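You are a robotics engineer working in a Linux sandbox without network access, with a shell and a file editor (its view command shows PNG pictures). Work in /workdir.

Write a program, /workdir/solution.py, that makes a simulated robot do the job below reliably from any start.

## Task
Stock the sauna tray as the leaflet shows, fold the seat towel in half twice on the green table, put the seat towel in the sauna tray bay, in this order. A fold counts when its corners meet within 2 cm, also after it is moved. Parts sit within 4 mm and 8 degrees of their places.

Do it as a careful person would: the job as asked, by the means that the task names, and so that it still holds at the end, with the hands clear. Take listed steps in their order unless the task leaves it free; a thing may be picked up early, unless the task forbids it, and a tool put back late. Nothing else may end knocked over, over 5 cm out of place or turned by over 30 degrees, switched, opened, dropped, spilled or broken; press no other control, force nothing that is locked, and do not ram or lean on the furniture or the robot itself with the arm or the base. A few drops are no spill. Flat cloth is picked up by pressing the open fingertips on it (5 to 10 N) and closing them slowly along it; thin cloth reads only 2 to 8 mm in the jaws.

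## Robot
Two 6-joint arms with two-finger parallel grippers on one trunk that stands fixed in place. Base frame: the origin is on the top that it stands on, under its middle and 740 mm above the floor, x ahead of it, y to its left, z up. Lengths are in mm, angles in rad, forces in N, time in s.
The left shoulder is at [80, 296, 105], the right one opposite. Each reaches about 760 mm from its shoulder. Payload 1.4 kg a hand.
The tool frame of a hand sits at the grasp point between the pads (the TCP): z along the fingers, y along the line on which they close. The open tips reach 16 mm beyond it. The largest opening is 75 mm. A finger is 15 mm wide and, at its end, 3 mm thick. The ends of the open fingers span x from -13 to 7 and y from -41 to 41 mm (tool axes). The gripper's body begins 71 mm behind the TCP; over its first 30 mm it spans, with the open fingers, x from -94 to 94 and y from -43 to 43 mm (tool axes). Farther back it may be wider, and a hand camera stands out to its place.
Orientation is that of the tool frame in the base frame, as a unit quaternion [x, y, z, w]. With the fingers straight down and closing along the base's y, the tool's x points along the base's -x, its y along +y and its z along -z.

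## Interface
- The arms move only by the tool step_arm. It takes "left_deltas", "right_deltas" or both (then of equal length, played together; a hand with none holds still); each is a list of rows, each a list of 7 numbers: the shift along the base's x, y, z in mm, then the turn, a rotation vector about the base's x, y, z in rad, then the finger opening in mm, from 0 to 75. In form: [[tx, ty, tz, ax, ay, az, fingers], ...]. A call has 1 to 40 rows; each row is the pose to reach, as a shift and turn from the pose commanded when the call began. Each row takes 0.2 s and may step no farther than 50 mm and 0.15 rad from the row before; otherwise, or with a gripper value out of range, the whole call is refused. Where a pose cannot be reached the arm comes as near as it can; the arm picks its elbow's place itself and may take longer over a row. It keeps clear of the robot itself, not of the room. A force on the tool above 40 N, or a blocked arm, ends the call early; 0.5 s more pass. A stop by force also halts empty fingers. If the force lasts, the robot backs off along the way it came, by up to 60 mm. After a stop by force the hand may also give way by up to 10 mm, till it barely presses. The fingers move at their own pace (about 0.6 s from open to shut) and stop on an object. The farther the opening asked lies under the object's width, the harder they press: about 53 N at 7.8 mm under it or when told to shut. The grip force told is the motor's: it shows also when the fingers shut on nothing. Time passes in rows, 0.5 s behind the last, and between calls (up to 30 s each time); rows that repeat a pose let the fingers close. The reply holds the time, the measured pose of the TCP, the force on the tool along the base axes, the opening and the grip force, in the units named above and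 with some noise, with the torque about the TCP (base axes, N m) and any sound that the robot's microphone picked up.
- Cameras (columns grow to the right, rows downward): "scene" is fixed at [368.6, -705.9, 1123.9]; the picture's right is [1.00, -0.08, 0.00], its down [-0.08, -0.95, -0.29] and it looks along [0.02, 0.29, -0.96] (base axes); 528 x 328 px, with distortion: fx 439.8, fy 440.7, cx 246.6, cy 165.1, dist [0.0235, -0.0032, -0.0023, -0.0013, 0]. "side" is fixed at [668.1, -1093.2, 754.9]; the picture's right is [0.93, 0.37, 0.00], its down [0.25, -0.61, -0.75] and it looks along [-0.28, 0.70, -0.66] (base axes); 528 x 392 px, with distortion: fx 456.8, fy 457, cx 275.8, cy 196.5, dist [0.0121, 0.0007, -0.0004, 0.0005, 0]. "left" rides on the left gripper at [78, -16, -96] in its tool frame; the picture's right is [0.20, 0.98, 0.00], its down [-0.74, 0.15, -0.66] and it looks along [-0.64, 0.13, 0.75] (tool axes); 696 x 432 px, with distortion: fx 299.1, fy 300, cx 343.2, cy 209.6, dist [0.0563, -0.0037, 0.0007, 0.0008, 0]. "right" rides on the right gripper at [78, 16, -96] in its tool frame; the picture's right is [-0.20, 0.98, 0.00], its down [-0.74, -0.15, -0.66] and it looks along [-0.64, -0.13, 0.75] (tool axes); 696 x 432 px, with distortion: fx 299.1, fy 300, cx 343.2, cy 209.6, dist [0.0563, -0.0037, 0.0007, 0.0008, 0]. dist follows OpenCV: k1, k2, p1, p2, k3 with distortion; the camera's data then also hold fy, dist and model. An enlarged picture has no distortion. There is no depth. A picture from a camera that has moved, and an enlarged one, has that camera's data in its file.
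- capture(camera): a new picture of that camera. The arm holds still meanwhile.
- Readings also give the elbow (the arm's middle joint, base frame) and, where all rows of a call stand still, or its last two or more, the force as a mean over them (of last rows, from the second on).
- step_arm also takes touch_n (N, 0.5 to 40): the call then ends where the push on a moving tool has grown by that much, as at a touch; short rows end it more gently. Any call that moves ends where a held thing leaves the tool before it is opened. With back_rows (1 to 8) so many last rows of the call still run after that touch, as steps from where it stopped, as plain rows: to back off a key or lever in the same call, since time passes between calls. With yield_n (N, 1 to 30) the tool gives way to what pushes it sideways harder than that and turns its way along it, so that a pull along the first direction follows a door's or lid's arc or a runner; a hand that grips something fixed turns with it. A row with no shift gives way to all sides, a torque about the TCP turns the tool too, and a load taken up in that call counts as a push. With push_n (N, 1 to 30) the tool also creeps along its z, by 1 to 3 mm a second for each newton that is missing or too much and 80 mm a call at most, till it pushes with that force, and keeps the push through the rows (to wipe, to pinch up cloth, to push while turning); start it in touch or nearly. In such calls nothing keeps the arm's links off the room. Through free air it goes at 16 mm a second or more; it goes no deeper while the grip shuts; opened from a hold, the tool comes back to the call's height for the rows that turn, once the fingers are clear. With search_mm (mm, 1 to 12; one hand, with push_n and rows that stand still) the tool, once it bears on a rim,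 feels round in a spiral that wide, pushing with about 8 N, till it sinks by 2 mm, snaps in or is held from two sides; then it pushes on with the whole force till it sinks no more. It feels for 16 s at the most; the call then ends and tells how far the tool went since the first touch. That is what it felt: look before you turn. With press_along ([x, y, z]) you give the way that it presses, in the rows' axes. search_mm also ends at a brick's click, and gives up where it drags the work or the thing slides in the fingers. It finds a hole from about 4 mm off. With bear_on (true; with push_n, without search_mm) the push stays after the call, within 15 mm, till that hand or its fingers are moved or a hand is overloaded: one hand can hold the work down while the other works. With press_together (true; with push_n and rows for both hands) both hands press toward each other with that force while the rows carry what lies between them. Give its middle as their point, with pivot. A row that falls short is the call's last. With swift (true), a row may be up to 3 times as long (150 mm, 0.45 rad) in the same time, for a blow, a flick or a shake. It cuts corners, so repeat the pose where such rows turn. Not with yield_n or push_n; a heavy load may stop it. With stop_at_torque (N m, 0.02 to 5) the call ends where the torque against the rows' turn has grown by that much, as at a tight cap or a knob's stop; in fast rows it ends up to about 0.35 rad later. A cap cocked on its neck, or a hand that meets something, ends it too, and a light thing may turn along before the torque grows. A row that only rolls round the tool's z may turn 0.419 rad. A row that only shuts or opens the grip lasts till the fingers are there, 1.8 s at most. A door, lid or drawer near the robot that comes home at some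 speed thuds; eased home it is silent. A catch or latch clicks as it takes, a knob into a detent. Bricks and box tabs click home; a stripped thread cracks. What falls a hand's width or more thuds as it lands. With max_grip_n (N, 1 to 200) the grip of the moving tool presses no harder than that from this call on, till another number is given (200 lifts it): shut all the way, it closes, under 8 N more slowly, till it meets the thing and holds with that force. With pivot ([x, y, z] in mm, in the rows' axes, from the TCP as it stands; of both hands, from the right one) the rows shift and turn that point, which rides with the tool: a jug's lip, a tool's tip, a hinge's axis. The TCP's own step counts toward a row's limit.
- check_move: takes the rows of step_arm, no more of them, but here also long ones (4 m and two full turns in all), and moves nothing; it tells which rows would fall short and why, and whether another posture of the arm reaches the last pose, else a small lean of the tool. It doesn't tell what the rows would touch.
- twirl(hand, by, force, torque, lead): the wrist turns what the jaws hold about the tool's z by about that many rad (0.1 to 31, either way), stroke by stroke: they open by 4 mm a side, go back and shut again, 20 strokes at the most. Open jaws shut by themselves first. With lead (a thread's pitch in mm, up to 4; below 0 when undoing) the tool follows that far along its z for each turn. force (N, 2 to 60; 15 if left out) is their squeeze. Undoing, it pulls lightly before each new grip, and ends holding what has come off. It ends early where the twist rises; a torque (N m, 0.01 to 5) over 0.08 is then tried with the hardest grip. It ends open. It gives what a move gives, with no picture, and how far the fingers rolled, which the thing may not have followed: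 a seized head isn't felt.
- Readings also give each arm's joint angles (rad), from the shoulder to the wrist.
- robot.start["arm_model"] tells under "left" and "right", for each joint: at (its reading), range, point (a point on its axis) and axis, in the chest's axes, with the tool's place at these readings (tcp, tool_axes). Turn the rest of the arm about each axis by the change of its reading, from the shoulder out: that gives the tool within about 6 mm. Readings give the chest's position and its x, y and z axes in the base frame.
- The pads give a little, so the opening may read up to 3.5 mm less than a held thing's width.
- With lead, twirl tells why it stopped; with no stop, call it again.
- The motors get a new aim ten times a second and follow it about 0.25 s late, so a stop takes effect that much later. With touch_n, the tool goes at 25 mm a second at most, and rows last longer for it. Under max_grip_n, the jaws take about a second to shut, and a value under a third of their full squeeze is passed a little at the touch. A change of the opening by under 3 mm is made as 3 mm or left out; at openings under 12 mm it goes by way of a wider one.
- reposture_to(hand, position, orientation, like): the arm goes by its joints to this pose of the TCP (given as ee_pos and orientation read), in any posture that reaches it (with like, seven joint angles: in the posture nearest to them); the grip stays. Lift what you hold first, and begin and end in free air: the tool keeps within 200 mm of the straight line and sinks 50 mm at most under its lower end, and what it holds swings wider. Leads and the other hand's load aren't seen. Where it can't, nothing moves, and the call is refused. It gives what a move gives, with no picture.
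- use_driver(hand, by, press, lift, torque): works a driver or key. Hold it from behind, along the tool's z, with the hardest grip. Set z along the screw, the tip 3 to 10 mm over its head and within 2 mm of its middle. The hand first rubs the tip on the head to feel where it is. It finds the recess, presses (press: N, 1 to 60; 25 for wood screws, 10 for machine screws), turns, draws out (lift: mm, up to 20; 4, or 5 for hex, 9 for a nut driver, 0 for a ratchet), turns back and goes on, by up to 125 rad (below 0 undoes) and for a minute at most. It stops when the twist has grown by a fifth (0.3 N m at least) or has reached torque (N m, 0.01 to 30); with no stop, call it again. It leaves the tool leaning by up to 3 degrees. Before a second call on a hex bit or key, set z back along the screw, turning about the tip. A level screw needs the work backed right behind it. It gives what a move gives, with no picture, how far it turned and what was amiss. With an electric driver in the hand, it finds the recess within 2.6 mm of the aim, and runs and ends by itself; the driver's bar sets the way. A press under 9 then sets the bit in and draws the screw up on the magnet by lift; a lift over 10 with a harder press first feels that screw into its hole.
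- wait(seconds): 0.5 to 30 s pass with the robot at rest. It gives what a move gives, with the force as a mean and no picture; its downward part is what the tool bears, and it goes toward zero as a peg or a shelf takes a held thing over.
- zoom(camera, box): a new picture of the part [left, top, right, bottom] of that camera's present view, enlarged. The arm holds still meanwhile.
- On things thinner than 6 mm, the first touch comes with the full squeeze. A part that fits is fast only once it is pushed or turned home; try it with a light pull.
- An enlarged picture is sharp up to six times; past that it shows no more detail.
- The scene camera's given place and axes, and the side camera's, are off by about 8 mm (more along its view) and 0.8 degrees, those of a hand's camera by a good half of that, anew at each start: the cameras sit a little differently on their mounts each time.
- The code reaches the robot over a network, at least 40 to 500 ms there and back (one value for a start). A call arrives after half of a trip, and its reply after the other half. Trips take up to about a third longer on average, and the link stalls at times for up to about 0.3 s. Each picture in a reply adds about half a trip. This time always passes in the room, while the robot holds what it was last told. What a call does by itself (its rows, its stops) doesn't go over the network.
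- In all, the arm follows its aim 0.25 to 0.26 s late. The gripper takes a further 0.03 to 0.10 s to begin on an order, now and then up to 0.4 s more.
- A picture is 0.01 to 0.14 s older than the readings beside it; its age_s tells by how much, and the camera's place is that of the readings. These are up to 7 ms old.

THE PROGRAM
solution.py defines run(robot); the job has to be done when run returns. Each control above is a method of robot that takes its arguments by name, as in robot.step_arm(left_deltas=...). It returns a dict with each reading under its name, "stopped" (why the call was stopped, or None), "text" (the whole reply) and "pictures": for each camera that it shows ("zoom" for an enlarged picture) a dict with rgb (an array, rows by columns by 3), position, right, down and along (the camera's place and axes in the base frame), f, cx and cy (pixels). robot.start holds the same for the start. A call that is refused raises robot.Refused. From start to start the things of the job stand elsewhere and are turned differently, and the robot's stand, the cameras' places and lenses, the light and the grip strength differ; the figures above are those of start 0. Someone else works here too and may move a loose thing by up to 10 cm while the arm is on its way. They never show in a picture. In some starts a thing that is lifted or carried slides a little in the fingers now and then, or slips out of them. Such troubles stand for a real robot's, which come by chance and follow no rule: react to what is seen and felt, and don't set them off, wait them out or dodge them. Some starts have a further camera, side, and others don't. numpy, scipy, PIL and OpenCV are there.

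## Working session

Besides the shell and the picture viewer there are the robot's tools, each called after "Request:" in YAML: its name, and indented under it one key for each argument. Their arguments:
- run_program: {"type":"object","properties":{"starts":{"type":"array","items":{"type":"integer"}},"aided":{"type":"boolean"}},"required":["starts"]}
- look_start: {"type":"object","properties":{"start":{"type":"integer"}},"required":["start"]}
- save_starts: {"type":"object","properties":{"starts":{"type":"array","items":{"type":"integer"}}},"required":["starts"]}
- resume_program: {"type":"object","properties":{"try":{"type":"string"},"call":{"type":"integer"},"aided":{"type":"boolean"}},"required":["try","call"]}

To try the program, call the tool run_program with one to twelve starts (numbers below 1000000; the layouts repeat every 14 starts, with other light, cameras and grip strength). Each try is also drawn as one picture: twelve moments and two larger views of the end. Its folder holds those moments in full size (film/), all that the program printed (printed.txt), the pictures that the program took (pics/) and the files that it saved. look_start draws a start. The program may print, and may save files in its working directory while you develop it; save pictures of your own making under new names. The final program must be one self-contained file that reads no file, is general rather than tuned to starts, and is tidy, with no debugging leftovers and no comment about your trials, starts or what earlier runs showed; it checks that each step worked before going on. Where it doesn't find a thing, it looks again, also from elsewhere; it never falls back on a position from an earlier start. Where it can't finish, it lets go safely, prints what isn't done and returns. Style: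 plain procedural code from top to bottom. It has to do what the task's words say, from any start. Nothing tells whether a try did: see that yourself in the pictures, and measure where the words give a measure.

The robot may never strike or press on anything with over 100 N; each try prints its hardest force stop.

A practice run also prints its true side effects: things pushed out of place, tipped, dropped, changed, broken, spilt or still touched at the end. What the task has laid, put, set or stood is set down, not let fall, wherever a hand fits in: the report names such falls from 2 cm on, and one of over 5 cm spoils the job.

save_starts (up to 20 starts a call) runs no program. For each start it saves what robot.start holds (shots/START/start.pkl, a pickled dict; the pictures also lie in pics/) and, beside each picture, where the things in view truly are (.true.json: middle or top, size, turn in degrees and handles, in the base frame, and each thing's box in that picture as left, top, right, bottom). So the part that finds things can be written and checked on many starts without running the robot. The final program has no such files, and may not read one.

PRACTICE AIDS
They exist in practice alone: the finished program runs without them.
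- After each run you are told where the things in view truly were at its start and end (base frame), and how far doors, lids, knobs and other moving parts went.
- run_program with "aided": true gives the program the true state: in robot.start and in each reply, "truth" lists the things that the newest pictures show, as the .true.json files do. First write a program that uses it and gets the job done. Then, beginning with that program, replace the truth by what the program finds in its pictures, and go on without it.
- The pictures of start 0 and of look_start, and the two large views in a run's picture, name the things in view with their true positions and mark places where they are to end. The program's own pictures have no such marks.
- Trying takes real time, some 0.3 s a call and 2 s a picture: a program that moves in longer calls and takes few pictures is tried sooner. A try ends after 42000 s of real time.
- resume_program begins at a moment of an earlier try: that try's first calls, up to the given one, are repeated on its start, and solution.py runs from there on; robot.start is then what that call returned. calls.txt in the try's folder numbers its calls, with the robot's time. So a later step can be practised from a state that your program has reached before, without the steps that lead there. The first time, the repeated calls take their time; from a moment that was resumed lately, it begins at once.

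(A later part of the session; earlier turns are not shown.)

View /workdir/tmp/m.png

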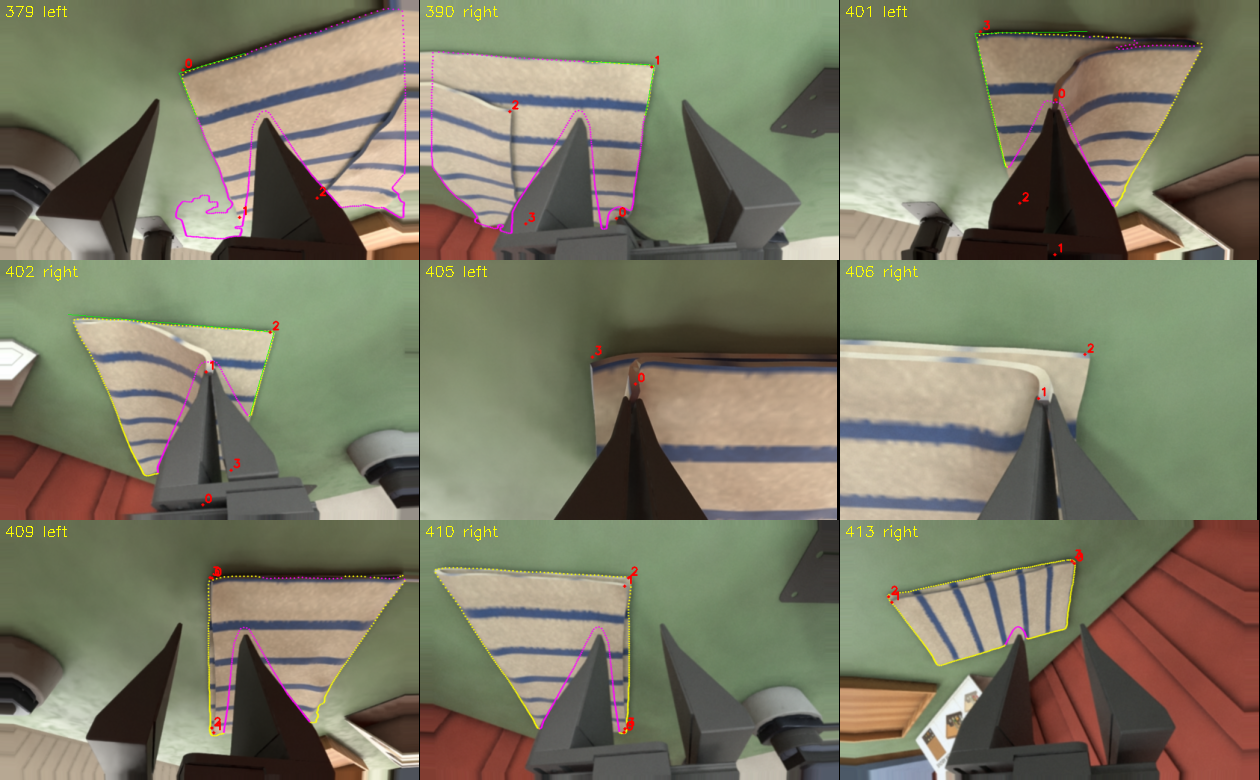

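```bash
cd /workdir && ls dev dev/src && wc -l dev/src/*.py && cat dev/src/90_cloth.py
```

```text
dev:
build.sh
calfit.py
crop.py
ed.py
exp1.py
exp2.py
exp3.py
explib.py
gripview.py
held_data.py
hooks.py
kin.py
load.py
looks.py
mont.py
ov.py
rp.py
src
sum.sh
t1.py
t10.py
t11.py
t12.py
t13.py
t14.py
t15.py
t16.py
t17.py
t18.py
t19.py
t2.py
t20.py
t21.py
t22.py
t23.py
t24.py
t25.py
t26.py
t27.py
t28.py
t29.py
t3.py
t30.py
t31.py
t32.py
t33.py
t4.py
t5.py
t6.py
t7.py
t8.py
t9.py
vis0.py
x1.py
x2.py
x3.py
x4.py
xlib.py

dev/src:
10_geometry.py
15_body.py
20_things.py
30_vision.py
40_arms.py
50_planning.py
60_survey.py
70_grasps.py
80_stocking.py
90_cloth.py
95_folding.py
99_run.py
   125 dev/src/10_geometry.py
    28 dev/src/15_body.py
   137 dev/src/20_things.py
   209 dev/src/30_vision.py
   152 dev/src/40_arms.py
   148 dev/src/50_planning.py
   348 dev/src/60_survey.py
   171 dev/src/70_grasps.py
   352 dev/src/80_stocking.py
   273 dev/src/90_cloth.py
    40 dev/src/95_folding.py
    18 dev/src/99_run.py
  2001 total


# ---------------------------------------------------------------- seeing the towel

TOWEL_SIDES, TOWEL_THICKNESS = np.array([335.0, 390.0]), 5.0


def towel_outline(job, hand):
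    """The towel's outline, anticlockwise, in the hand camera's view: rows 2 mm apart of x, y, z and if it is a true edge."""
    view = look(job, hand)
    note_room(job, view)
    view.scale = view.lens[0, 0] / view.pose[2, 3]
    mask, table = towel_mask(job, view)
    pixels = max(cv2.findContours(mask, cv2.RETR_EXTERNAL, cv2.CHAIN_APPROX_NONE)[0], key=len)[:, 0]
    true_edge = cv2.dilate(table, np.ones((7, 7)))[pixels[:, 1], pixels[:, 0]] * (pixels.min(1) > 2) * (pixels < view.size - 3).all(1)
    rows = np.c_[unproject(view, cv2.blur(np.float32(pixels), (1, 5)), TOWEL_THICKNESS / 2), true_edge]
    rows = rows[::1 if cv2.contourArea(np.float32(rows[:, :2]), True) > 0 else -1]
    along = np.r_[0, np.cumsum(np.minimum(norm(np.diff(rows[:, :2], axis=0), axis=1), 20))]
    return np.stack([np.interp(np.arange(0, along[-1], 2), along, column) for column in rows.T], 1)


def corner_at(edge, index):
    """The corner near a point of the outline: its place, its two edges' directions, and how far each runs straight."""
    lines, runs = [], []
    for way in (-1, 1):
        rows = edge[(index + way * np.arange(6, 110)) % len(edge)]
        dx, dy, x, y = cv2.fitLine(np.float32(rows[:20, :2]), cv2.DIST_HUBER, 0, 0.01, 0.01)[:, 0]
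        start, direction = np.array([x, y, rows[0, 2]]), np.array([dx, dy, 0]) * np.sign((rows[19] - rows[0])[:2] @ [dx, dy])
        off = norm(np.cross(rows[:, :3] - start, direction), axis=1)
        lines.append((start, direction))
        runs.append(12 + 2 * np.cumprod((off < 3 + 0.2 * np.arange(len(rows))) & (rows[:, 3] > 0.5)).sum())
    (a, along_a), (b, along_b) = lines
    point = a + along_a * np.linalg.lstsq(np.c_[along_a, -along_b], b - a, rcond=None)[0][0]
    inward = unit(np.cross([0, 0, 1], edge[(index + 14) % len(edge), :3] - edge[index - 14, :3]))
    square = abs(along_a @ along_b) < 0.35 and norm(point - edge[index, :3]) < 12 and min(runs) > 35
    return SimpleNamespace(point=point if square else edge[index, :3], square=square, runs=np.array(runs), index=index,
                           edges=np.array([along_a, along_b]), inward=unit(along_a + along_b) if square else inward)


def farthest(edge, direction):
    """The corner that sticks out most in a direction."""
    return corner_at(edge, np.where(edge[:, 3] > 0.5, edge[:, :3] @ direction, -np.inf).argmax())


# ---------------------------------------------------------------- handling cloth

TIP_LENGTH, PINCH_OPENING, PINCH_FORCE = 16.0, 54.0, 7
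RADIAL = np.nan


def within_reach(job, hand, poses, leans=np.arange(0, 1.8, 0.02)):
    """Joint readings for the poses, each tipped outward as far as it takes to reach it."""
    places = poses[..., None, :3, 3]
    outward = shift(*np.moveaxis(places, -1, 0)) @ turn(2, heading(places - arm_foot(hand)))
    q = joints_for(job, hand, outward @ turn(1, -leans) @ inv(outward) @ poses[..., None, :, :])
    first = np.minimum(joint_room(q), 0.08).argmax(-1)
    return np.take_along_axis(q, first[..., None, None], -2)[..., 0, :]


def stop_pose(hand, frame, stop):
    """The upright tool pose for a stop: a point in the frame and the hand's heading there, or RADIAL."""
    point = apply(frame, np.array([stop[:3]], float))[..., 0, :]
    return tool_at(point, heading(point - arm_foot(hand)) if np.isnan(stop[3]) else heading(frame[..., :3, 0]) + stop[3], 0)


def mirrored(hand, stops):
    """Stops that are given for the left hand, for either hand."""
    return np.array(stops, float) * [1, -SIDE[hand], 1, -SIDE[hand]]


def overlook(job, hand, points):
    """Take a hand's camera to where it sees as many of the points as it can, from as steeply above as it can."""
    postures = viewpoints(job, hand, points.mean(0), 220, 480, True)
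    cameras = true_links(job, hand, postures)[3] @ mount(job, hand)
    x, y, z = np.moveaxis(apply(inv(cameras), points), -1, 0)
    free = np.minimum.reduce([1.05 * z - abs(x), y + 0.66 * z, 0.8 * np.maximum(abs(x) - 0.3 * z, 0) - 0.1 * z - y])
    slope = unit(cameras[:, None, :3, 3] - points)[..., 2]
    score = np.minimum(free / 50, 0.2).mean(1) + slope.mean(1) - 0.04 * abs(postures - joints_now(job, hand)).sum(1)
    travel(job, hand, postures[(score + job.rng.uniform(0, 0.04, len(score))).argmax()])


def prepare_desk(job):
    """Look round the table in front of the robot, learn the left arm's errors, and choose where to work."""
    overlook(job, "right", places_round((300, 120), 150, 150))
    note_room(job, look(job, "right"))
    calibrate_left(job, np.array([330, -150, 0]))
    job.wall_foot = job.wall_foot[::4]
    overlook(job, "left", places_round((300, 120), 150, 150))
    note_room(job, look(job, "left"))
    job.heap, job.towel = inv(job.towel.inverse)[:3, 3] * [1, 1, 0], None
    find_desk(job)


def find_desk(job):
    """The frame on the table in which the hands have the most room for the towel; x points away from the robot."""
    stops = [(15, 155, 16, -np.pi / 2), (40, 155, 365, -np.pi / 2), (230, 155, 100, -np.pi / 2), (270, 155, 45, RADIAL), (90, 265, 45, RADIAL)]
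    x, y, yaw = grid(np.arange(120, 261, 10), np.arange(-80, 81, 10), np.arange(-0.3, 0.31, 0.1)).T
    frames = shift(x, y, 0) @ turn(2, yaw)
    room = [own_clearance(job, hand, within_reach(job, hand, stop_pose(hand, frames, stop), np.arange(0, 1.5, 0.1)), 50, solids_but(job))[0]
            for hand in SIDE for stop in mirrored(hand, stops)]
    job.desk = frames[(np.min(room, 0) - 40 * abs(yaw)).argmax()]


def holds_cloth(job, hand):
    return 1.0 < gap(job, hand) < 35 and job.arms[hand].opening == 0


def sweep(job, ways, frame=None, step=22):
    """Take the cloth along straight lines through each hand's stops."""
    paths = {}
    for hand, stops in ways.items():
        corners = [tool_now(job, hand)] + [stop_pose(hand, job.desk if frame is None else frame, stop) for stop in stops]
        paths[hand] = within_reach(job, hand, np.vstack([blend(a, b, 12) for a, b in zip(corners, corners[1:])]))
        room = own_clearance(job, hand, paths[hand], 10, solids_but(job, "towel"))[0]
        if room.min() < min(room[0], 0) - 3:
            raise Trouble(f"no room for the {hand} arm to move the towel")
    follow(job, paths, step)
    if not all(holds_cloth(job, hand) for hand in ways):
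        raise Trouble("the towel slipped out of the fingers")


def pinch_pose(job, hand, spot, yaws):
    """The roomiest pose in which the shut fingertips stand on a spot; of the hand's headings the first are liked best."""
    rank, tilt = grid(np.arange(len(yaws)), np.arange(0, 0.61, 0.1)).T
    poses = tool_at(np.tile(spot * [1, 1, 0], (len(rank), 1)), np.take(yaws, rank.astype(int)), tilt)
    poses = shift(0, 0, 7 * np.sin(tilt)) @ poses @ shift(0, 0, -TIP_LENGTH)
    q = joints_for(job, hand, shift(0, 0, [[8], [8], [50]]) @ poses @ shift(0, [[-20], [20], [0]], 0))
    room = clearance(job, hand, q, PINCH_OPENING, solids_but(job, "towel")).min(0)
    score = np.where(room > 0, np.minimum(room, 10) - 8 * tilt - 0.7 * rank, -np.inf)
    if not np.isfinite(score.max()):
        raise Trouble(f"the {hand} hand has no room to pinch the towel")
    return poses[score.argmax()]


def across(direction):
    """Headings at which the fingers close about along a direction, the truest first."""
    return heading(direction) + grid([0, -0.35, 0.35, -0.7, 0.7], [-np.pi / 2, np.pi / 2]).sum(1)


def hover(job, hand, pose):
    if not holds_cloth(job, OTHER[hand]):
        park(job, OTHER[hand])
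    travel(job, hand, joints_for(job, hand, shift(0, 0, 50) @ pose), 75)


def pinch(job, hand, pose, inward, sway=0.1, opening=PINCH_OPENING):
    """Pin the cloth with the inner fingertip and sweep its edge against that one with the outer, which is set lower."""
    side = np.sign(inward @ pose[:3, 1])
    openings = np.r_[np.linspace(opening, 13, 8), 0, 0, 0]
    half = np.maximum(openings - 6, 0) / 2
    poses = shift(0, 0, half * np.sin(sway)) @ pose @ shift(0, -side * half, TIP_LENGTH) @ turn(0, -side * sway) @ shift(0, 0, -TIP_LENGTH)
    follow(job, {hand: straight(job, hand, shift(0, 0, 32) @ poses[0], shift(0, 0, 14) @ poses[0])}, 10, {hand: opening})
    settle(job, hand, shift(0, 0, 14) @ poses[0], 1.5, 2)
    press = {"push_n": PINCH_FORCE, "press_along": [0, 0, -1]}
    for rows in (8, 4, 4, 4):
        height = tool_now(job, hand)[2, 3]
        set_fingers(job, hand, [opening] * rows, **press)
        if height - tool_now(job, hand)[2, 3] < 1.5:
            break
    play(job, {hand: reachable(job, hand, poses @ inv(poses[0]) @ tool_now(job, hand))}, {hand: openings}, **press)
    if job.reading[hand + "_grasp_force"] < 40:
        for force in (40, 200):
            set_fingers(job, hand, [0] * 3, max_grip_n=force)
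    return holds_cloth(job, hand)


def release(job, hand):
    """Lower the cloth to the table, open the fingers and lift them off."""
    tool = tool_now(job, hand)
    if holds_cloth(job, hand) and tool[2, 3] > 36:
        sweep(job, {hand: [(*tool[:2, 3], 32, heading(tool[:3, 1]) - np.pi / 2)]}, np.eye(4), 14)
    set_fingers(job, hand, [20, 35, PINCH_OPENING])
    follow(job, {hand: within_reach(job, hand, blend(tool_now(job, hand), shift(0, 0, 75) @ tool_now(job, hand), 6))}, 15)


# ---------------------------------------------------------------- spreading the towel

def on_desk(job, xs, ys):
    return apply(job.desk, grid(xs, ys, [0]))


def desk_place(job, hand):
    return (inv(job.desk) @ tool_now(job, hand))[:3, 3]


def survey_towel(job, hand, points):
    overlook(job, hand, points)
    return towel_outline(job, hand)


def closer_look(job, hand, tip):
    """The tip as the hand's camera now sees it."""
    edge = towel_outline(job, hand)
    edge[:, 3] *= norm(edge[:, :3] - tip.point, axis=1) < 60
    closer = farthest(edge, -tip.inward)
    return closer if edge[:, 3].any() and (closer.square or not tip.square) else tip


def take_tip(job, hand, tip, yaws=None):
    """Pinch the towel by a tip of its outline. Gives the tip as it was last seen."""
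    yaws = across(tip.inward) if yaws is None else yaws
    for depth in (31, 38, 46):
        hover(job, hand, pinch_pose(job, hand, tip.point + depth * tip.inward, yaws))
        tip = closer_look(job, hand, tip)
        if pinch(job, hand, pinch_pose(job, hand, tip.point + depth * tip.inward, yaws), tip.inward, depth / 250, depth + 20):
            return tip
        release(job, hand)
    raise Trouble("the fingers missed the towel")


def take_heap(job):
    """Pinch the lying towel by its best tip. Gives the hand that holds it."""
    park(job, "left")
    edge = survey_towel(job, "right", places_round(job.heap, 110, 110))
    tips = [farthest(edge, direction) for direction in rings([(1, 0)], 12)]
    for tip in sorted(tips, key=lambda tip: tip.edges[0] @ -tip.edges[1] - tip.square - 0.02 * min(*tip.runs, 40)):
        for hand in sorted(SIDE, key=lambda hand: norm(tip.point - arm_foot(hand))):
            try:
                pinch_pose(job, hand, tip.point + 24 * tip.inward, tip.inward, 0.8)
            except Trouble:
                continue
            park(job, OTHER[hand])
            take_tip(job, hand, tip)
            return hand
    raise Trouble("the towel lies out of reach")


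def trail(job, hand):
    """Let the towel hang from one hand, then draw it along so that its lowest tip trails on the table."""
    here = desk_place(job, hand)
    sweep(job, {hand: [(*here[:2], 60, RADIAL)]})
    park(job, OTHER[hand])
    top, *way = mirrored(hand, [(120, -180, 490, RADIAL), (115, -20, 370, RADIAL), (105, 150, 300, RADIAL), (90, 280, 270, RADIAL),
                                (90, 300, 180, RADIAL), (90, 320, 50, RADIAL)])
    sweep(job, {hand: [(*(here[:2] + top[:2]) / 2, 380, RADIAL), top]}, step=30)
    sweep(job, {hand: way})


def take_flank(job, hand):
    """Pinch the trailing towel at its side, well off the line from the other hand to its tip."""
    held = tool_now(job, OTHER[hand])[:3, 3] * [1, 1, 0]
    edge = survey_towel(job, hand, on_desk(job, [20, 110, 200], SIDE[hand] * np.array([-70, 20, 110])))
    tip = farthest(edge, SIDE[OTHER[hand]] * job.desk[:3, 1])
    back = unit(held - tip.point)
    along, aside = (edge[:, :3] - tip.point) @ back, np.cross(back, edge[:, :3] - tip.point)[:, 2]
    edge[:, 3] *= along < 150
    take_tip(job, hand, farthest(edge, np.cross([0, 0, 1], back) * np.sign(aside[(abs(aside) * edge[:, 3]).argmax()])))


def both_hands(stops):
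    return {hand: mirrored(hand, stops) for hand in SIDE}


def half_span(job):
    return norm(desk_place(job, "left") - desk_place(job, "right")) / 2


def stretch(job, height):
    """Lift the towel with both hands and part them till the cloth holds them back. Gives half their distance."""
    sweep(job, {hand: [(*desk_place(job, hand)[:2], max(desk_place(job, hand)[2], 70), RADIAL)] for hand in SIDE})
    sweep(job, both_hands([(60, min(half_span(job), 125), height, -np.pi / 3)]), step=30)
    lags = []
    while half_span(job) < 250 and (len(lags) < 2 or lags[-1] < 7):
        wanted = half_span(job) + 14
        sweep(job, both_hands([(60, wanted, height, -np.pi / 3)]), step=8)
        lags.append(wanted - half_span(job))
    sweep(job, both_hands([(40, half_span(job) - sum(lags[-2:]) - 6, height, -np.pi / 3)]))
    return half_span(job)


def lay_out(job, half):
    """Draw the stretched towel away from the robot so that its lower part lies on the table."""
    sweep(job, both_hands([(x, half, z, -np.pi / 3) for x, z in [(40, 345), (170, 290), (250, 200), (280, 100)]]))
```

```bash
cd /workdir && cat dev/src/95_folding.py dev/src/99_run.py dev/x3.py dev/xlib.py dev/hooks.py dev/build.sh dev/sum.sh dev/looks.py
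```

```text
# ---------------------------------------------------------------- folding the towel

FACING = -1.8


def edge_frame(left, right):
    """The frame in the middle of the edge between two corners; x points away from the robot."""
    return shift(*(left + right)[:2] / 2, 0) @ turn(2, heading(left - right) - np.pi / 2)


def near_corner(job, hand, edge):
    return farthest(edge, job.desk[:3, :3] @ unit(np.array([-1, -SIDE[hand], 0])))


def let_down(job, inwards):
    """Open the fingers with the inner ones at rest, so that the corners fall outward, and lift the hands off."""
    openings = np.linspace(14, 44, 4)
    tools = {hand: tool_now(job, hand) for hand in inwards}
    poses = {hand: tools[hand] @ shift(0, -np.sign(inward @ tools[hand][:3, 1]) * (openings - 4) / 2, 0) for hand, inward in inwards.items()}
    play(job, {hand: within_reach(job, hand, path) for hand, path in poses.items()}, dict.fromkeys(inwards, openings))
    follow(job, {hand: within_reach(job, hand, shift(0, 0, np.linspace(0, 70, 6)) @ path[-1]) for hand, path in poses.items()}, 14)


def first_fold(job, corners):
    """Hang the towel by its near corners, lay its lower half away from the robot, and bring the corners back over it."""
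    width = norm(corners["left"].point - corners["right"].point) - 8
    length = TOWEL_SIDES[abs(TOWEL_SIDES - width).argmax()]
    for hand in SIDE:
        corners[hand] = take_tip(job, hand, corners[hand], heading(job.desk[:3, 0]) - SIDE[hand] * (FACING + np.array([-0.15, 0, 0.2])))
    half = half_span(job) + 3
    sweep(job, both_hands([(90, half, 120, FACING), (70, half, 300, -1.2), (35, half, length + 30, -0.6)]))
    sweep(job, both_hands([(85, half, length - 15, -0.8), (length / 2 + 80, half, length / 2 - 15, -np.pi / 2), (150, half, 95, FACING)]), step=16)
    lower = {hand: near_corner(job, hand, towel_outline(job, hand)) for hand in SIDE}
    frame = edge_frame(lower["left"].point, lower["right"].point)
    half = norm(lower["left"].point - lower["right"].point) / 2 - 20
    sweep(job, both_hands([(60, half, 62, FACING), (22, half, 40, FACING)]), frame, 10)
    sweep(job, both_hands([(22, half, 27, FACING)]), frame, 5)
    let_down(job, dict.fromkeys(SIDE, frame[:3, 0]))


# ---------------------------------------------------------------- the job

def prepare(job):
    """Clear the scene camera's view, find everything, and learn the right arm's errors."""
    if tool_now(job, "right")[1, 3] > -450:
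        rise(job, "right")
    follow(job, {"right": np.array([joints_now(job, "right"), PARKED["right"]])})
    survey(job)
    shift_world(job, calibrate(job) @ inv(job.tray))


def run(robot):
    job = begin(robot)
    prepare(job)
    for name in PARTS:
        stock(job, name)
def _main(robot):
    job=_resume(robot,'038_start2',413); h='right'
    inward=np.array([0,-1.0,0]); pose=pinch_pose(job,h,np.array([358,110-32,0]),[0.0])
    hover(job,h,pose); pinch(job,h,pose,inward,0.25,54); _zoom(job,h)
    W=np.eye(4)
    sweep(job,{h:[(358,45,85,0),(357,-55,165,0)]},W,14); _peek(job,at=(350,-60,0),size=200)
    sweep(job,{h:[(356,-140,115,0),(355,-185,70,0)]},W,14); _peek(job,at=(350,-60,0),size=200); look(job,h)
    sweep(job,{h:[(355,-205,50,0),(355,-205,36,0)]},W,8)
    let_down(job,{h:-inward})
    edge=survey_towel(job,'right',grid([260,460],[-230,-60],[0])); park(job,h); _peek(job,at=(350,-140,0),size=130)
    _snap('end')(job)


def _zoom(job,hand): look(job,hand,tool_now(job,hand)[:3,3]+grid([-55,55],[-55,55],[-25,10]))
def _true(job,hand,at):
    look(job,hand); return np.array(_D.fresh['seat towel']['own_corners'])
def _pinch(job,hand,spot,inward,opening=44,pinned=1.0,sway=0.0,force=7,rows=7,pose=None):
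    pose=pinch_pose(job,hand,spot,inward) if pose is None else pose
    s=np.sign(inward@pose[:3,1])
    pose=pose@shift(0,0,16)@turn(0,-s*sway)@shift(0,0,-16)
    openings = np.r_[np.linspace(opening, 13, rows), 0, 0, 0]
    half=np.maximum(openings-6,0)/2
    poses = shift(*(-inward*pinned*half[:,None]*np.cos(sway)).T)@shift(0,0,half*np.sin(sway))@pose
    travel(job, hand, joints_for(job, hand, shift(0, 0, 45) @ poses[0]), opening)
    follow(job, {hand: straight(job, hand, shift(0, 0, 14) @ poses[0])}, 10)
    settle(job, hand, shift(0, 0, 14) @ poses[0], 1.5, 2)
    press = {"push_n": force, "press_along": [0, 0, -1]}
    for _ in range(4):
        z=tool_now(job,hand)[2,3]
        set_fingers(job, hand, [opening] * 5, **press)
        if z-tool_now(job,hand)[2,3]<1.5: break
    _log('DOWN',_f((tool_now(job,hand)-poses[0])[:3,3]))
    _zoom(job,hand)
    play(job, {hand: reachable(job, hand, poses @ inv(poses[0]) @ tool_now(job, hand))}, {hand: openings}, **press)
    if job.reading[hand+'_grasp_force']<40:
        for f in (40,200): set_fingers(job,hand,[0]*3,max_grip_n=f)
    _log('PINCHED',gap(job,hand),_f((tool_now(job,hand)-pose)[:3,3]))
    return pose
def _grips(job,*a):
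    for h in SIDE:
        if holds_cloth(job,h):
            _zoom(job,h); C=np.array(_D.fresh['seat towel']['own_corners']); c=apply(inv(tool_now(job,h)),C); i=np.where(norm(c,axis=1)<60)[0]
            _log('GRIP',h,i,' | '.join(_f(x,0) for x in c[i]),'tcp',_f(tool_now(job,h)[:3,3]),_towel())
_wrap('let_down',before=_grips)


# ================= dev hooks
import pickle as _pk, time as _tm, traceback as _tb, functools as _ft
_NAMES={'pumice stone':'pumice stone','nail brush':'nail brush','soap':'tar soap bar','sand timer':'sauna sand timer','tar bottle':'tar shampoo bottle','birch bottle':'birch scent bottle','honey bottle':'sauna honey bottle','lotion bottle':'lotion bottle'}
_D=SimpleNamespace(calls=[],events=[],truth={},fresh={},job=None,t=0,lines=[],states={})
def _f(x,n=1): return ' '.join(('%%.%df'%n)%v for v in np.ravel(x))
def _log(*a):
    s='%d t%.0f '%(len(_D.calls),_D.t)+' '.join(map(str,a)); _D.lines.append(s)
class _Robot:
    def __init__(s,robot): s.robot=robot; s.start=robot.start; s.Refused=robot.Refused
    def __getattr__(s,name):
        def call(**kw):
            r=getattr(s.robot,name)(**kw)
            keep={k:v for k,v in r.items() if k!='pictures'}
            keep['pictures']={c:{k:v for k,v in p.items() if k!='rgb'} for c,p in (r.get('pictures') or {}).items()}
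            _D.calls.append((name,kw,keep)); _D.t=r.get('t',_D.t)
            if r.get('truth') is not None and r.get('pictures'):
                _D.fresh={t['name']:t for t in r['truth']}; _D.truth.update(_D.fresh)
            if name=='step_arm':
                opts={k:v for k,v in kw.items() if 'deltas' not in k and k!='press_along'}
                for h in SIDE:
                    if h+'_deltas' in kw:
                        _log('  step',h[0],len(kw[h+'_deltas']),'d',_f(kw[h+'_deltas'][-1][:3]),'at',_f(r[h+'_ee_pos'],0),'F',_f(r[h+'_force'],0),'gap',r[h+'_finger_gap'],r[h+'_grasp_force'],opts or '',(r['stopped'] or '')[:90])
            return r
        return call
def _name(thing): return 'tray' if thing is TRAY else 'leaflet' if thing is LEAFLET else [n for n,p in PARTS.items() if p is thing][0]
def _wrap(name,after=None,before=None):
    f=globals()[name]
    def g(*a,**k):
        if before: before(*a,**k)
        r=f(*a,**k)
        if after: after(r,*a,**k)
        return r
    globals()[name]=g
def _after_look(v,job,camera,points=None): v.call=len(_D.calls); v.camera=camera; _D.events.append(('look',v.call,camera,v.pose.copy(),v.scale,np.packbits(v.hidden)))
def _after_locate(r,view,thing,expected,doubt):
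    n=_name(thing); t=_D.fresh.get(_NAMES.get(n,'sauna tray' if n=='tray' else '')); err=''
    if t: err='err '+_f(middle_of(thing,r.pose)-t['centre'])
    d=to_vector(inv(expected)@r.pose)
    _D.events.append(('locate',view.call,n,expected,doubt,r,np.packbits(view.hidden),view.floor))
    _log('  locate',view.call,view.camera,n,'col %.2f share %.2f'%(r.colour,r.share),'moved',_f(d[:3]),'|',_f(np.degrees(d[3:])),err)
_wrap('look',_after_look); _wrap('locate',_after_locate)
_wrap('fit_edges',lambda r,view,thing,*a: setattr(_D,'share',r[2]))
def _after_fit(r,job,hand,s,spread): _log(' fit','share %.2f'%_D.share,hand,r[1],len(s),_f(np.degrees(job.arms[hand].errors[:6])),'|',_f(job.arms[hand].errors[6:12]),'tray',_f(r[0][:2,3]))
_wrap('fit_arm',_after_fit)
def _after_plan(p,job,name):
    G=p.grasp; _log('PLAN',p.name,'pocket' if p.pocket else 'relay','%.0f t%d h%d w%d'%(p.score,np.degrees(np.arctan2(-G[2,0],-G[2,2])),G[2,3],p.width))
_wrap('plan_step',_after_plan)
def _after_tray(r,job):
    _D.events.append(('tray',len(_D.calls),r)); name=job.load and job.load.name
    if name: _log(' tray',_f((r-job.tray)[:3,3]),'foot',_f((inv(r@shift(*PARTS[name].pocket,30))@load_pose(job))[:3,3]),'tilt',_f(np.degrees(to_vector(inv(r)@load_pose(job))[3:])))
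_wrap('see_tray',_after_tray)
def _before_held(job,*a,**k): _D.held=job.load.held.copy()
def _after_held(view,job,*a,**k):
    view=SimpleNamespace(call=len(_D.calls))
    name=job.load.name; pose=load_pose(job); t=_D.fresh.get(_NAMES[name]); d=to_vector(job.load.held@inv(_D.held))
    _D.events.append(('locate',view.call,name,tool_now(job,'right')@_D.held,None,SimpleNamespace(pose=pose)))
    _log('  held',view.call,name,'moved',_f(d[:3]),'|',_f(np.degrees(d[3:])),'err',_f(middle_of(PARTS[name],pose)-t['centre']) if t else '')
_wrap('see_load',_after_held,_before_held)
_D.tip=None
def _before_tip(job,seat,side): _D.tip=job.tray@seat; _D.trace=[]; _D.held0=job.load.held.copy()
def _after_tip(r,job,seat,side):
    _log('TIP',job.load.name,_f(side[:2]),'depth %.1f'%r,'dz %.1f'%((load_pose(job)-tool_now(job,'right')@_D.held0)[2,3]),'|'.join(_D.trace[-4:])); _D.tip=None
_wrap('tip_in',_after_tip,_before_tip)
def _after_play(r,job,*a,**k):
    if _D.tip is not None and job.load: _D.trace.append(_f((inv(_D.tip)@load_pose(job))[:3,3]*[1,1,-1]+[0,0,25],0)+' F%.0f'%job.reading['right_force'][2]+('*' if r else ''))
_wrap('play',_after_play)
_wrap('seat_merits',lambda r,job,view,name:_log('seated',name,_f(r,2)))
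_print=print
def print(*a): _log('SAY',*a); _print(*a)
def _snap(label):
    def f(job,*a,**k):
        _log(label.upper(),*[x for x in a if isinstance(x,str)])
        _D.states[len(_D.calls),label]=_pk.dumps({k:v for k,v in vars(job).items() if k not in('robot','cameras','reading')})
    return f
for _n in ('survey','calibrate','stock','look_over','take','set_down','insert','let_go','find_parts','recover'): _wrap(_n,before=_snap(_n))
_wrap('match_arms',lambda r,job,s:_log('match',r,_f(np.degrees(job.arms['left'].errors[:6])),'|',_f(job.arms['left'].errors[6:12])))
def _towel():
    t=_D.fresh.get('seat towel')
    return 'TRUE '+' | '.join(_f(c,0) for c in t['own_corners'])+' open %s'%t.get('lies_open') if t and 'own_corners' in t else ''
def _after_outline(edge,job,hand,*a):
    _D.events.append(('outline',len(_D.calls),edge)); _log(' outline',hand,len(edge),_towel())
_wrap('towel_outline',_after_outline)
def _after_corner(c,edge,*a):
    _D.events.append(('corner',len(_D.calls),c)); t=_D.fresh.get('seat towel'); err=''
    if t and 'own_corners' in t:
        d=c.point-np.array(t['own_corners']); i=norm(d,axis=1).argmin(); err='true#%d err %s'%(i,_f(d[i]))
    _log(' corner',_f(c.point[:2],0),'square' if c.square else 'BLUNT','%.0f'%np.degrees(np.arccos(c.edges[0]@c.edges[1])),'runs',c.runs,err)
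_wrap('farthest',_after_corner)
def _peek(job,label='',at=(290,-20,0),size=330):
    look(job,'scene',grid([at[0]-size,at[0]+size],[at[1]-size,at[1]+size],[0])); _log('PEEK',label,_towel())
for _n in ('trail','pinch','release','take_tip','find_desk','take_flank','stretch','lay_out','let_down','first_fold','second_fold','carry'):
    if _n in globals(): _wrap(_n,before=_snap(_n))
_wrap('pinch',lambda r,job,hand,pose,*a,**k:_log('PINCHED',hand,gap(job,hand),_f((tool_now(job,hand)-pose)[:3,3]),'yaw %.0f'%np.degrees(heading(pose[:3,1])-np.pi/2),'lean %.0f'%np.degrees(np.arccos(min(1,-pose[2,2])))))
_wrap('begin',lambda job,robot: setattr(_D,'job',job))
def _resume(robot,folder,n):
    rec=_pk.load(open('/workdir/runs/'+folder+'/rec.pkl','rb'))
    key=[k for k in rec['states'] if k[0]<=n][-1]
    job=SimpleNamespace(**_pk.loads(rec['states'][key])); job.robot=robot; _D.job=job
    _D.calls+=[('old',{},{'pictures':{}})]*n; _D.states[n,'resume']=rec['states'][key]
    job.fixtures.update(trunk=solid(np.eye(4),(110,110,110),55),mast=solid(np.eye(4),(60,60,2000),30))
    job.cameras={c:make_view(robot.capture(camera=c)['pictures'][c]) for c in ('scene','left','right')}
    job.reading=robot.wait(seconds=0.5)
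    for h in SIDE: job.arms[h].opening=0 if job.reading[h+'_grasp_force']>10 else min(75,job.reading[h+'_finger_gap'])
    return job
_run0=run
def run(robot):
    t0=_tm.process_time()
    try: globals().get("_main",_run0)(_Robot(robot))
    except Exception:
        _log('CRASH',' < '.join(l.strip().replace('File "solution.py", line ','') for l in _tb.format_exc().split('\n')[::-1] if l and (', line' in l or l[0]!=' ') and ' in g' not in l)); _print(_tb.format_exc().strip().split('\n')[-1])
    _log('END cpu %.0f'%(_tm.process_time()-t0),len(_D.job.stocked)); _print(_D.lines[-1])
    open('log.txt','w').write('\n'.join(_D.lines)+'\n')
    _pk.dump({'start':{k:v for k,v in robot.start.items() if k!='pictures'},'calls':_D.calls,'events':_D.events,'states':_D.states},open('rec.pkl','wb'))
#!/bin/sh
# build.sh [extra files]: sources + hooks + extras -> solution.py
cd /workdir; cat dev/src/*.py dev/hooks.py "$@" > solution.py; python -c "import ast;ast.parse(open('solution.py').read())"
#!/bin/sh
for f in /workdir/runs/$1_start*/log.txt; do echo "== $f"; grep -E "${2:-TIP|relay|CRASH|SAY|END|seated.*False}" $f | grep -v "  step" | cut -c1-${3:-150}; done
# looks.py run cols width first last [camera]: montage of overlays with true towel corners
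exec(open('/workdir/dev/load.py').read())
R=Replay(sys.argv[1]);a,b=int(sys.argv[4]),int(sys.argv[5])
ns=[n for n,e in R.looks.items() if a<=n<=b and (len(sys.argv)<7 or e[2] in sys.argv[6])]
ims=[]
for n in ns:
    v=R.view(n); im=bgr(v); t=R.truth(n).get('seat towel')
    for e in R.rec['events']:
        if e[1]==n and e[0]=='outline':
            dots(im,project(v,e[2][e[2][:,3]>.5,:3][::2]),(0,255,255)); dots(im,project(v,e[2][e[2][:,3]<=.5,:3][::2]),(255,0,255))
        if e[1]==n and e[0]=='corner':
            c=e[2]; P=project(v,np.vstack([c.point,c.point+c.edges*c.runs[:,None]])).astype(int)
            for k in (1,2): cv2.line(im,tuple(P[0].tolist()),tuple(P[k].tolist()),(0,255,0) if c.square else (255,255,255),1)
    if t and 'own_corners' in t:
        for i,p in enumerate(project(v,np.array(t['own_corners']))):
            if abs(p).max()<3000: dots(im,p,(0,0,255),3); cv2.putText(im,str(i),(int(p[0])+4,int(p[1])-4),0,.6,(0,0,255),2)
    ims.append(im)
mont(ims,int(sys.argv[2]),int(sys.argv[3]),'/workdir/tmp/m.png',['%d %s'%(n,R.looks[n][2]) for n in ns])
```

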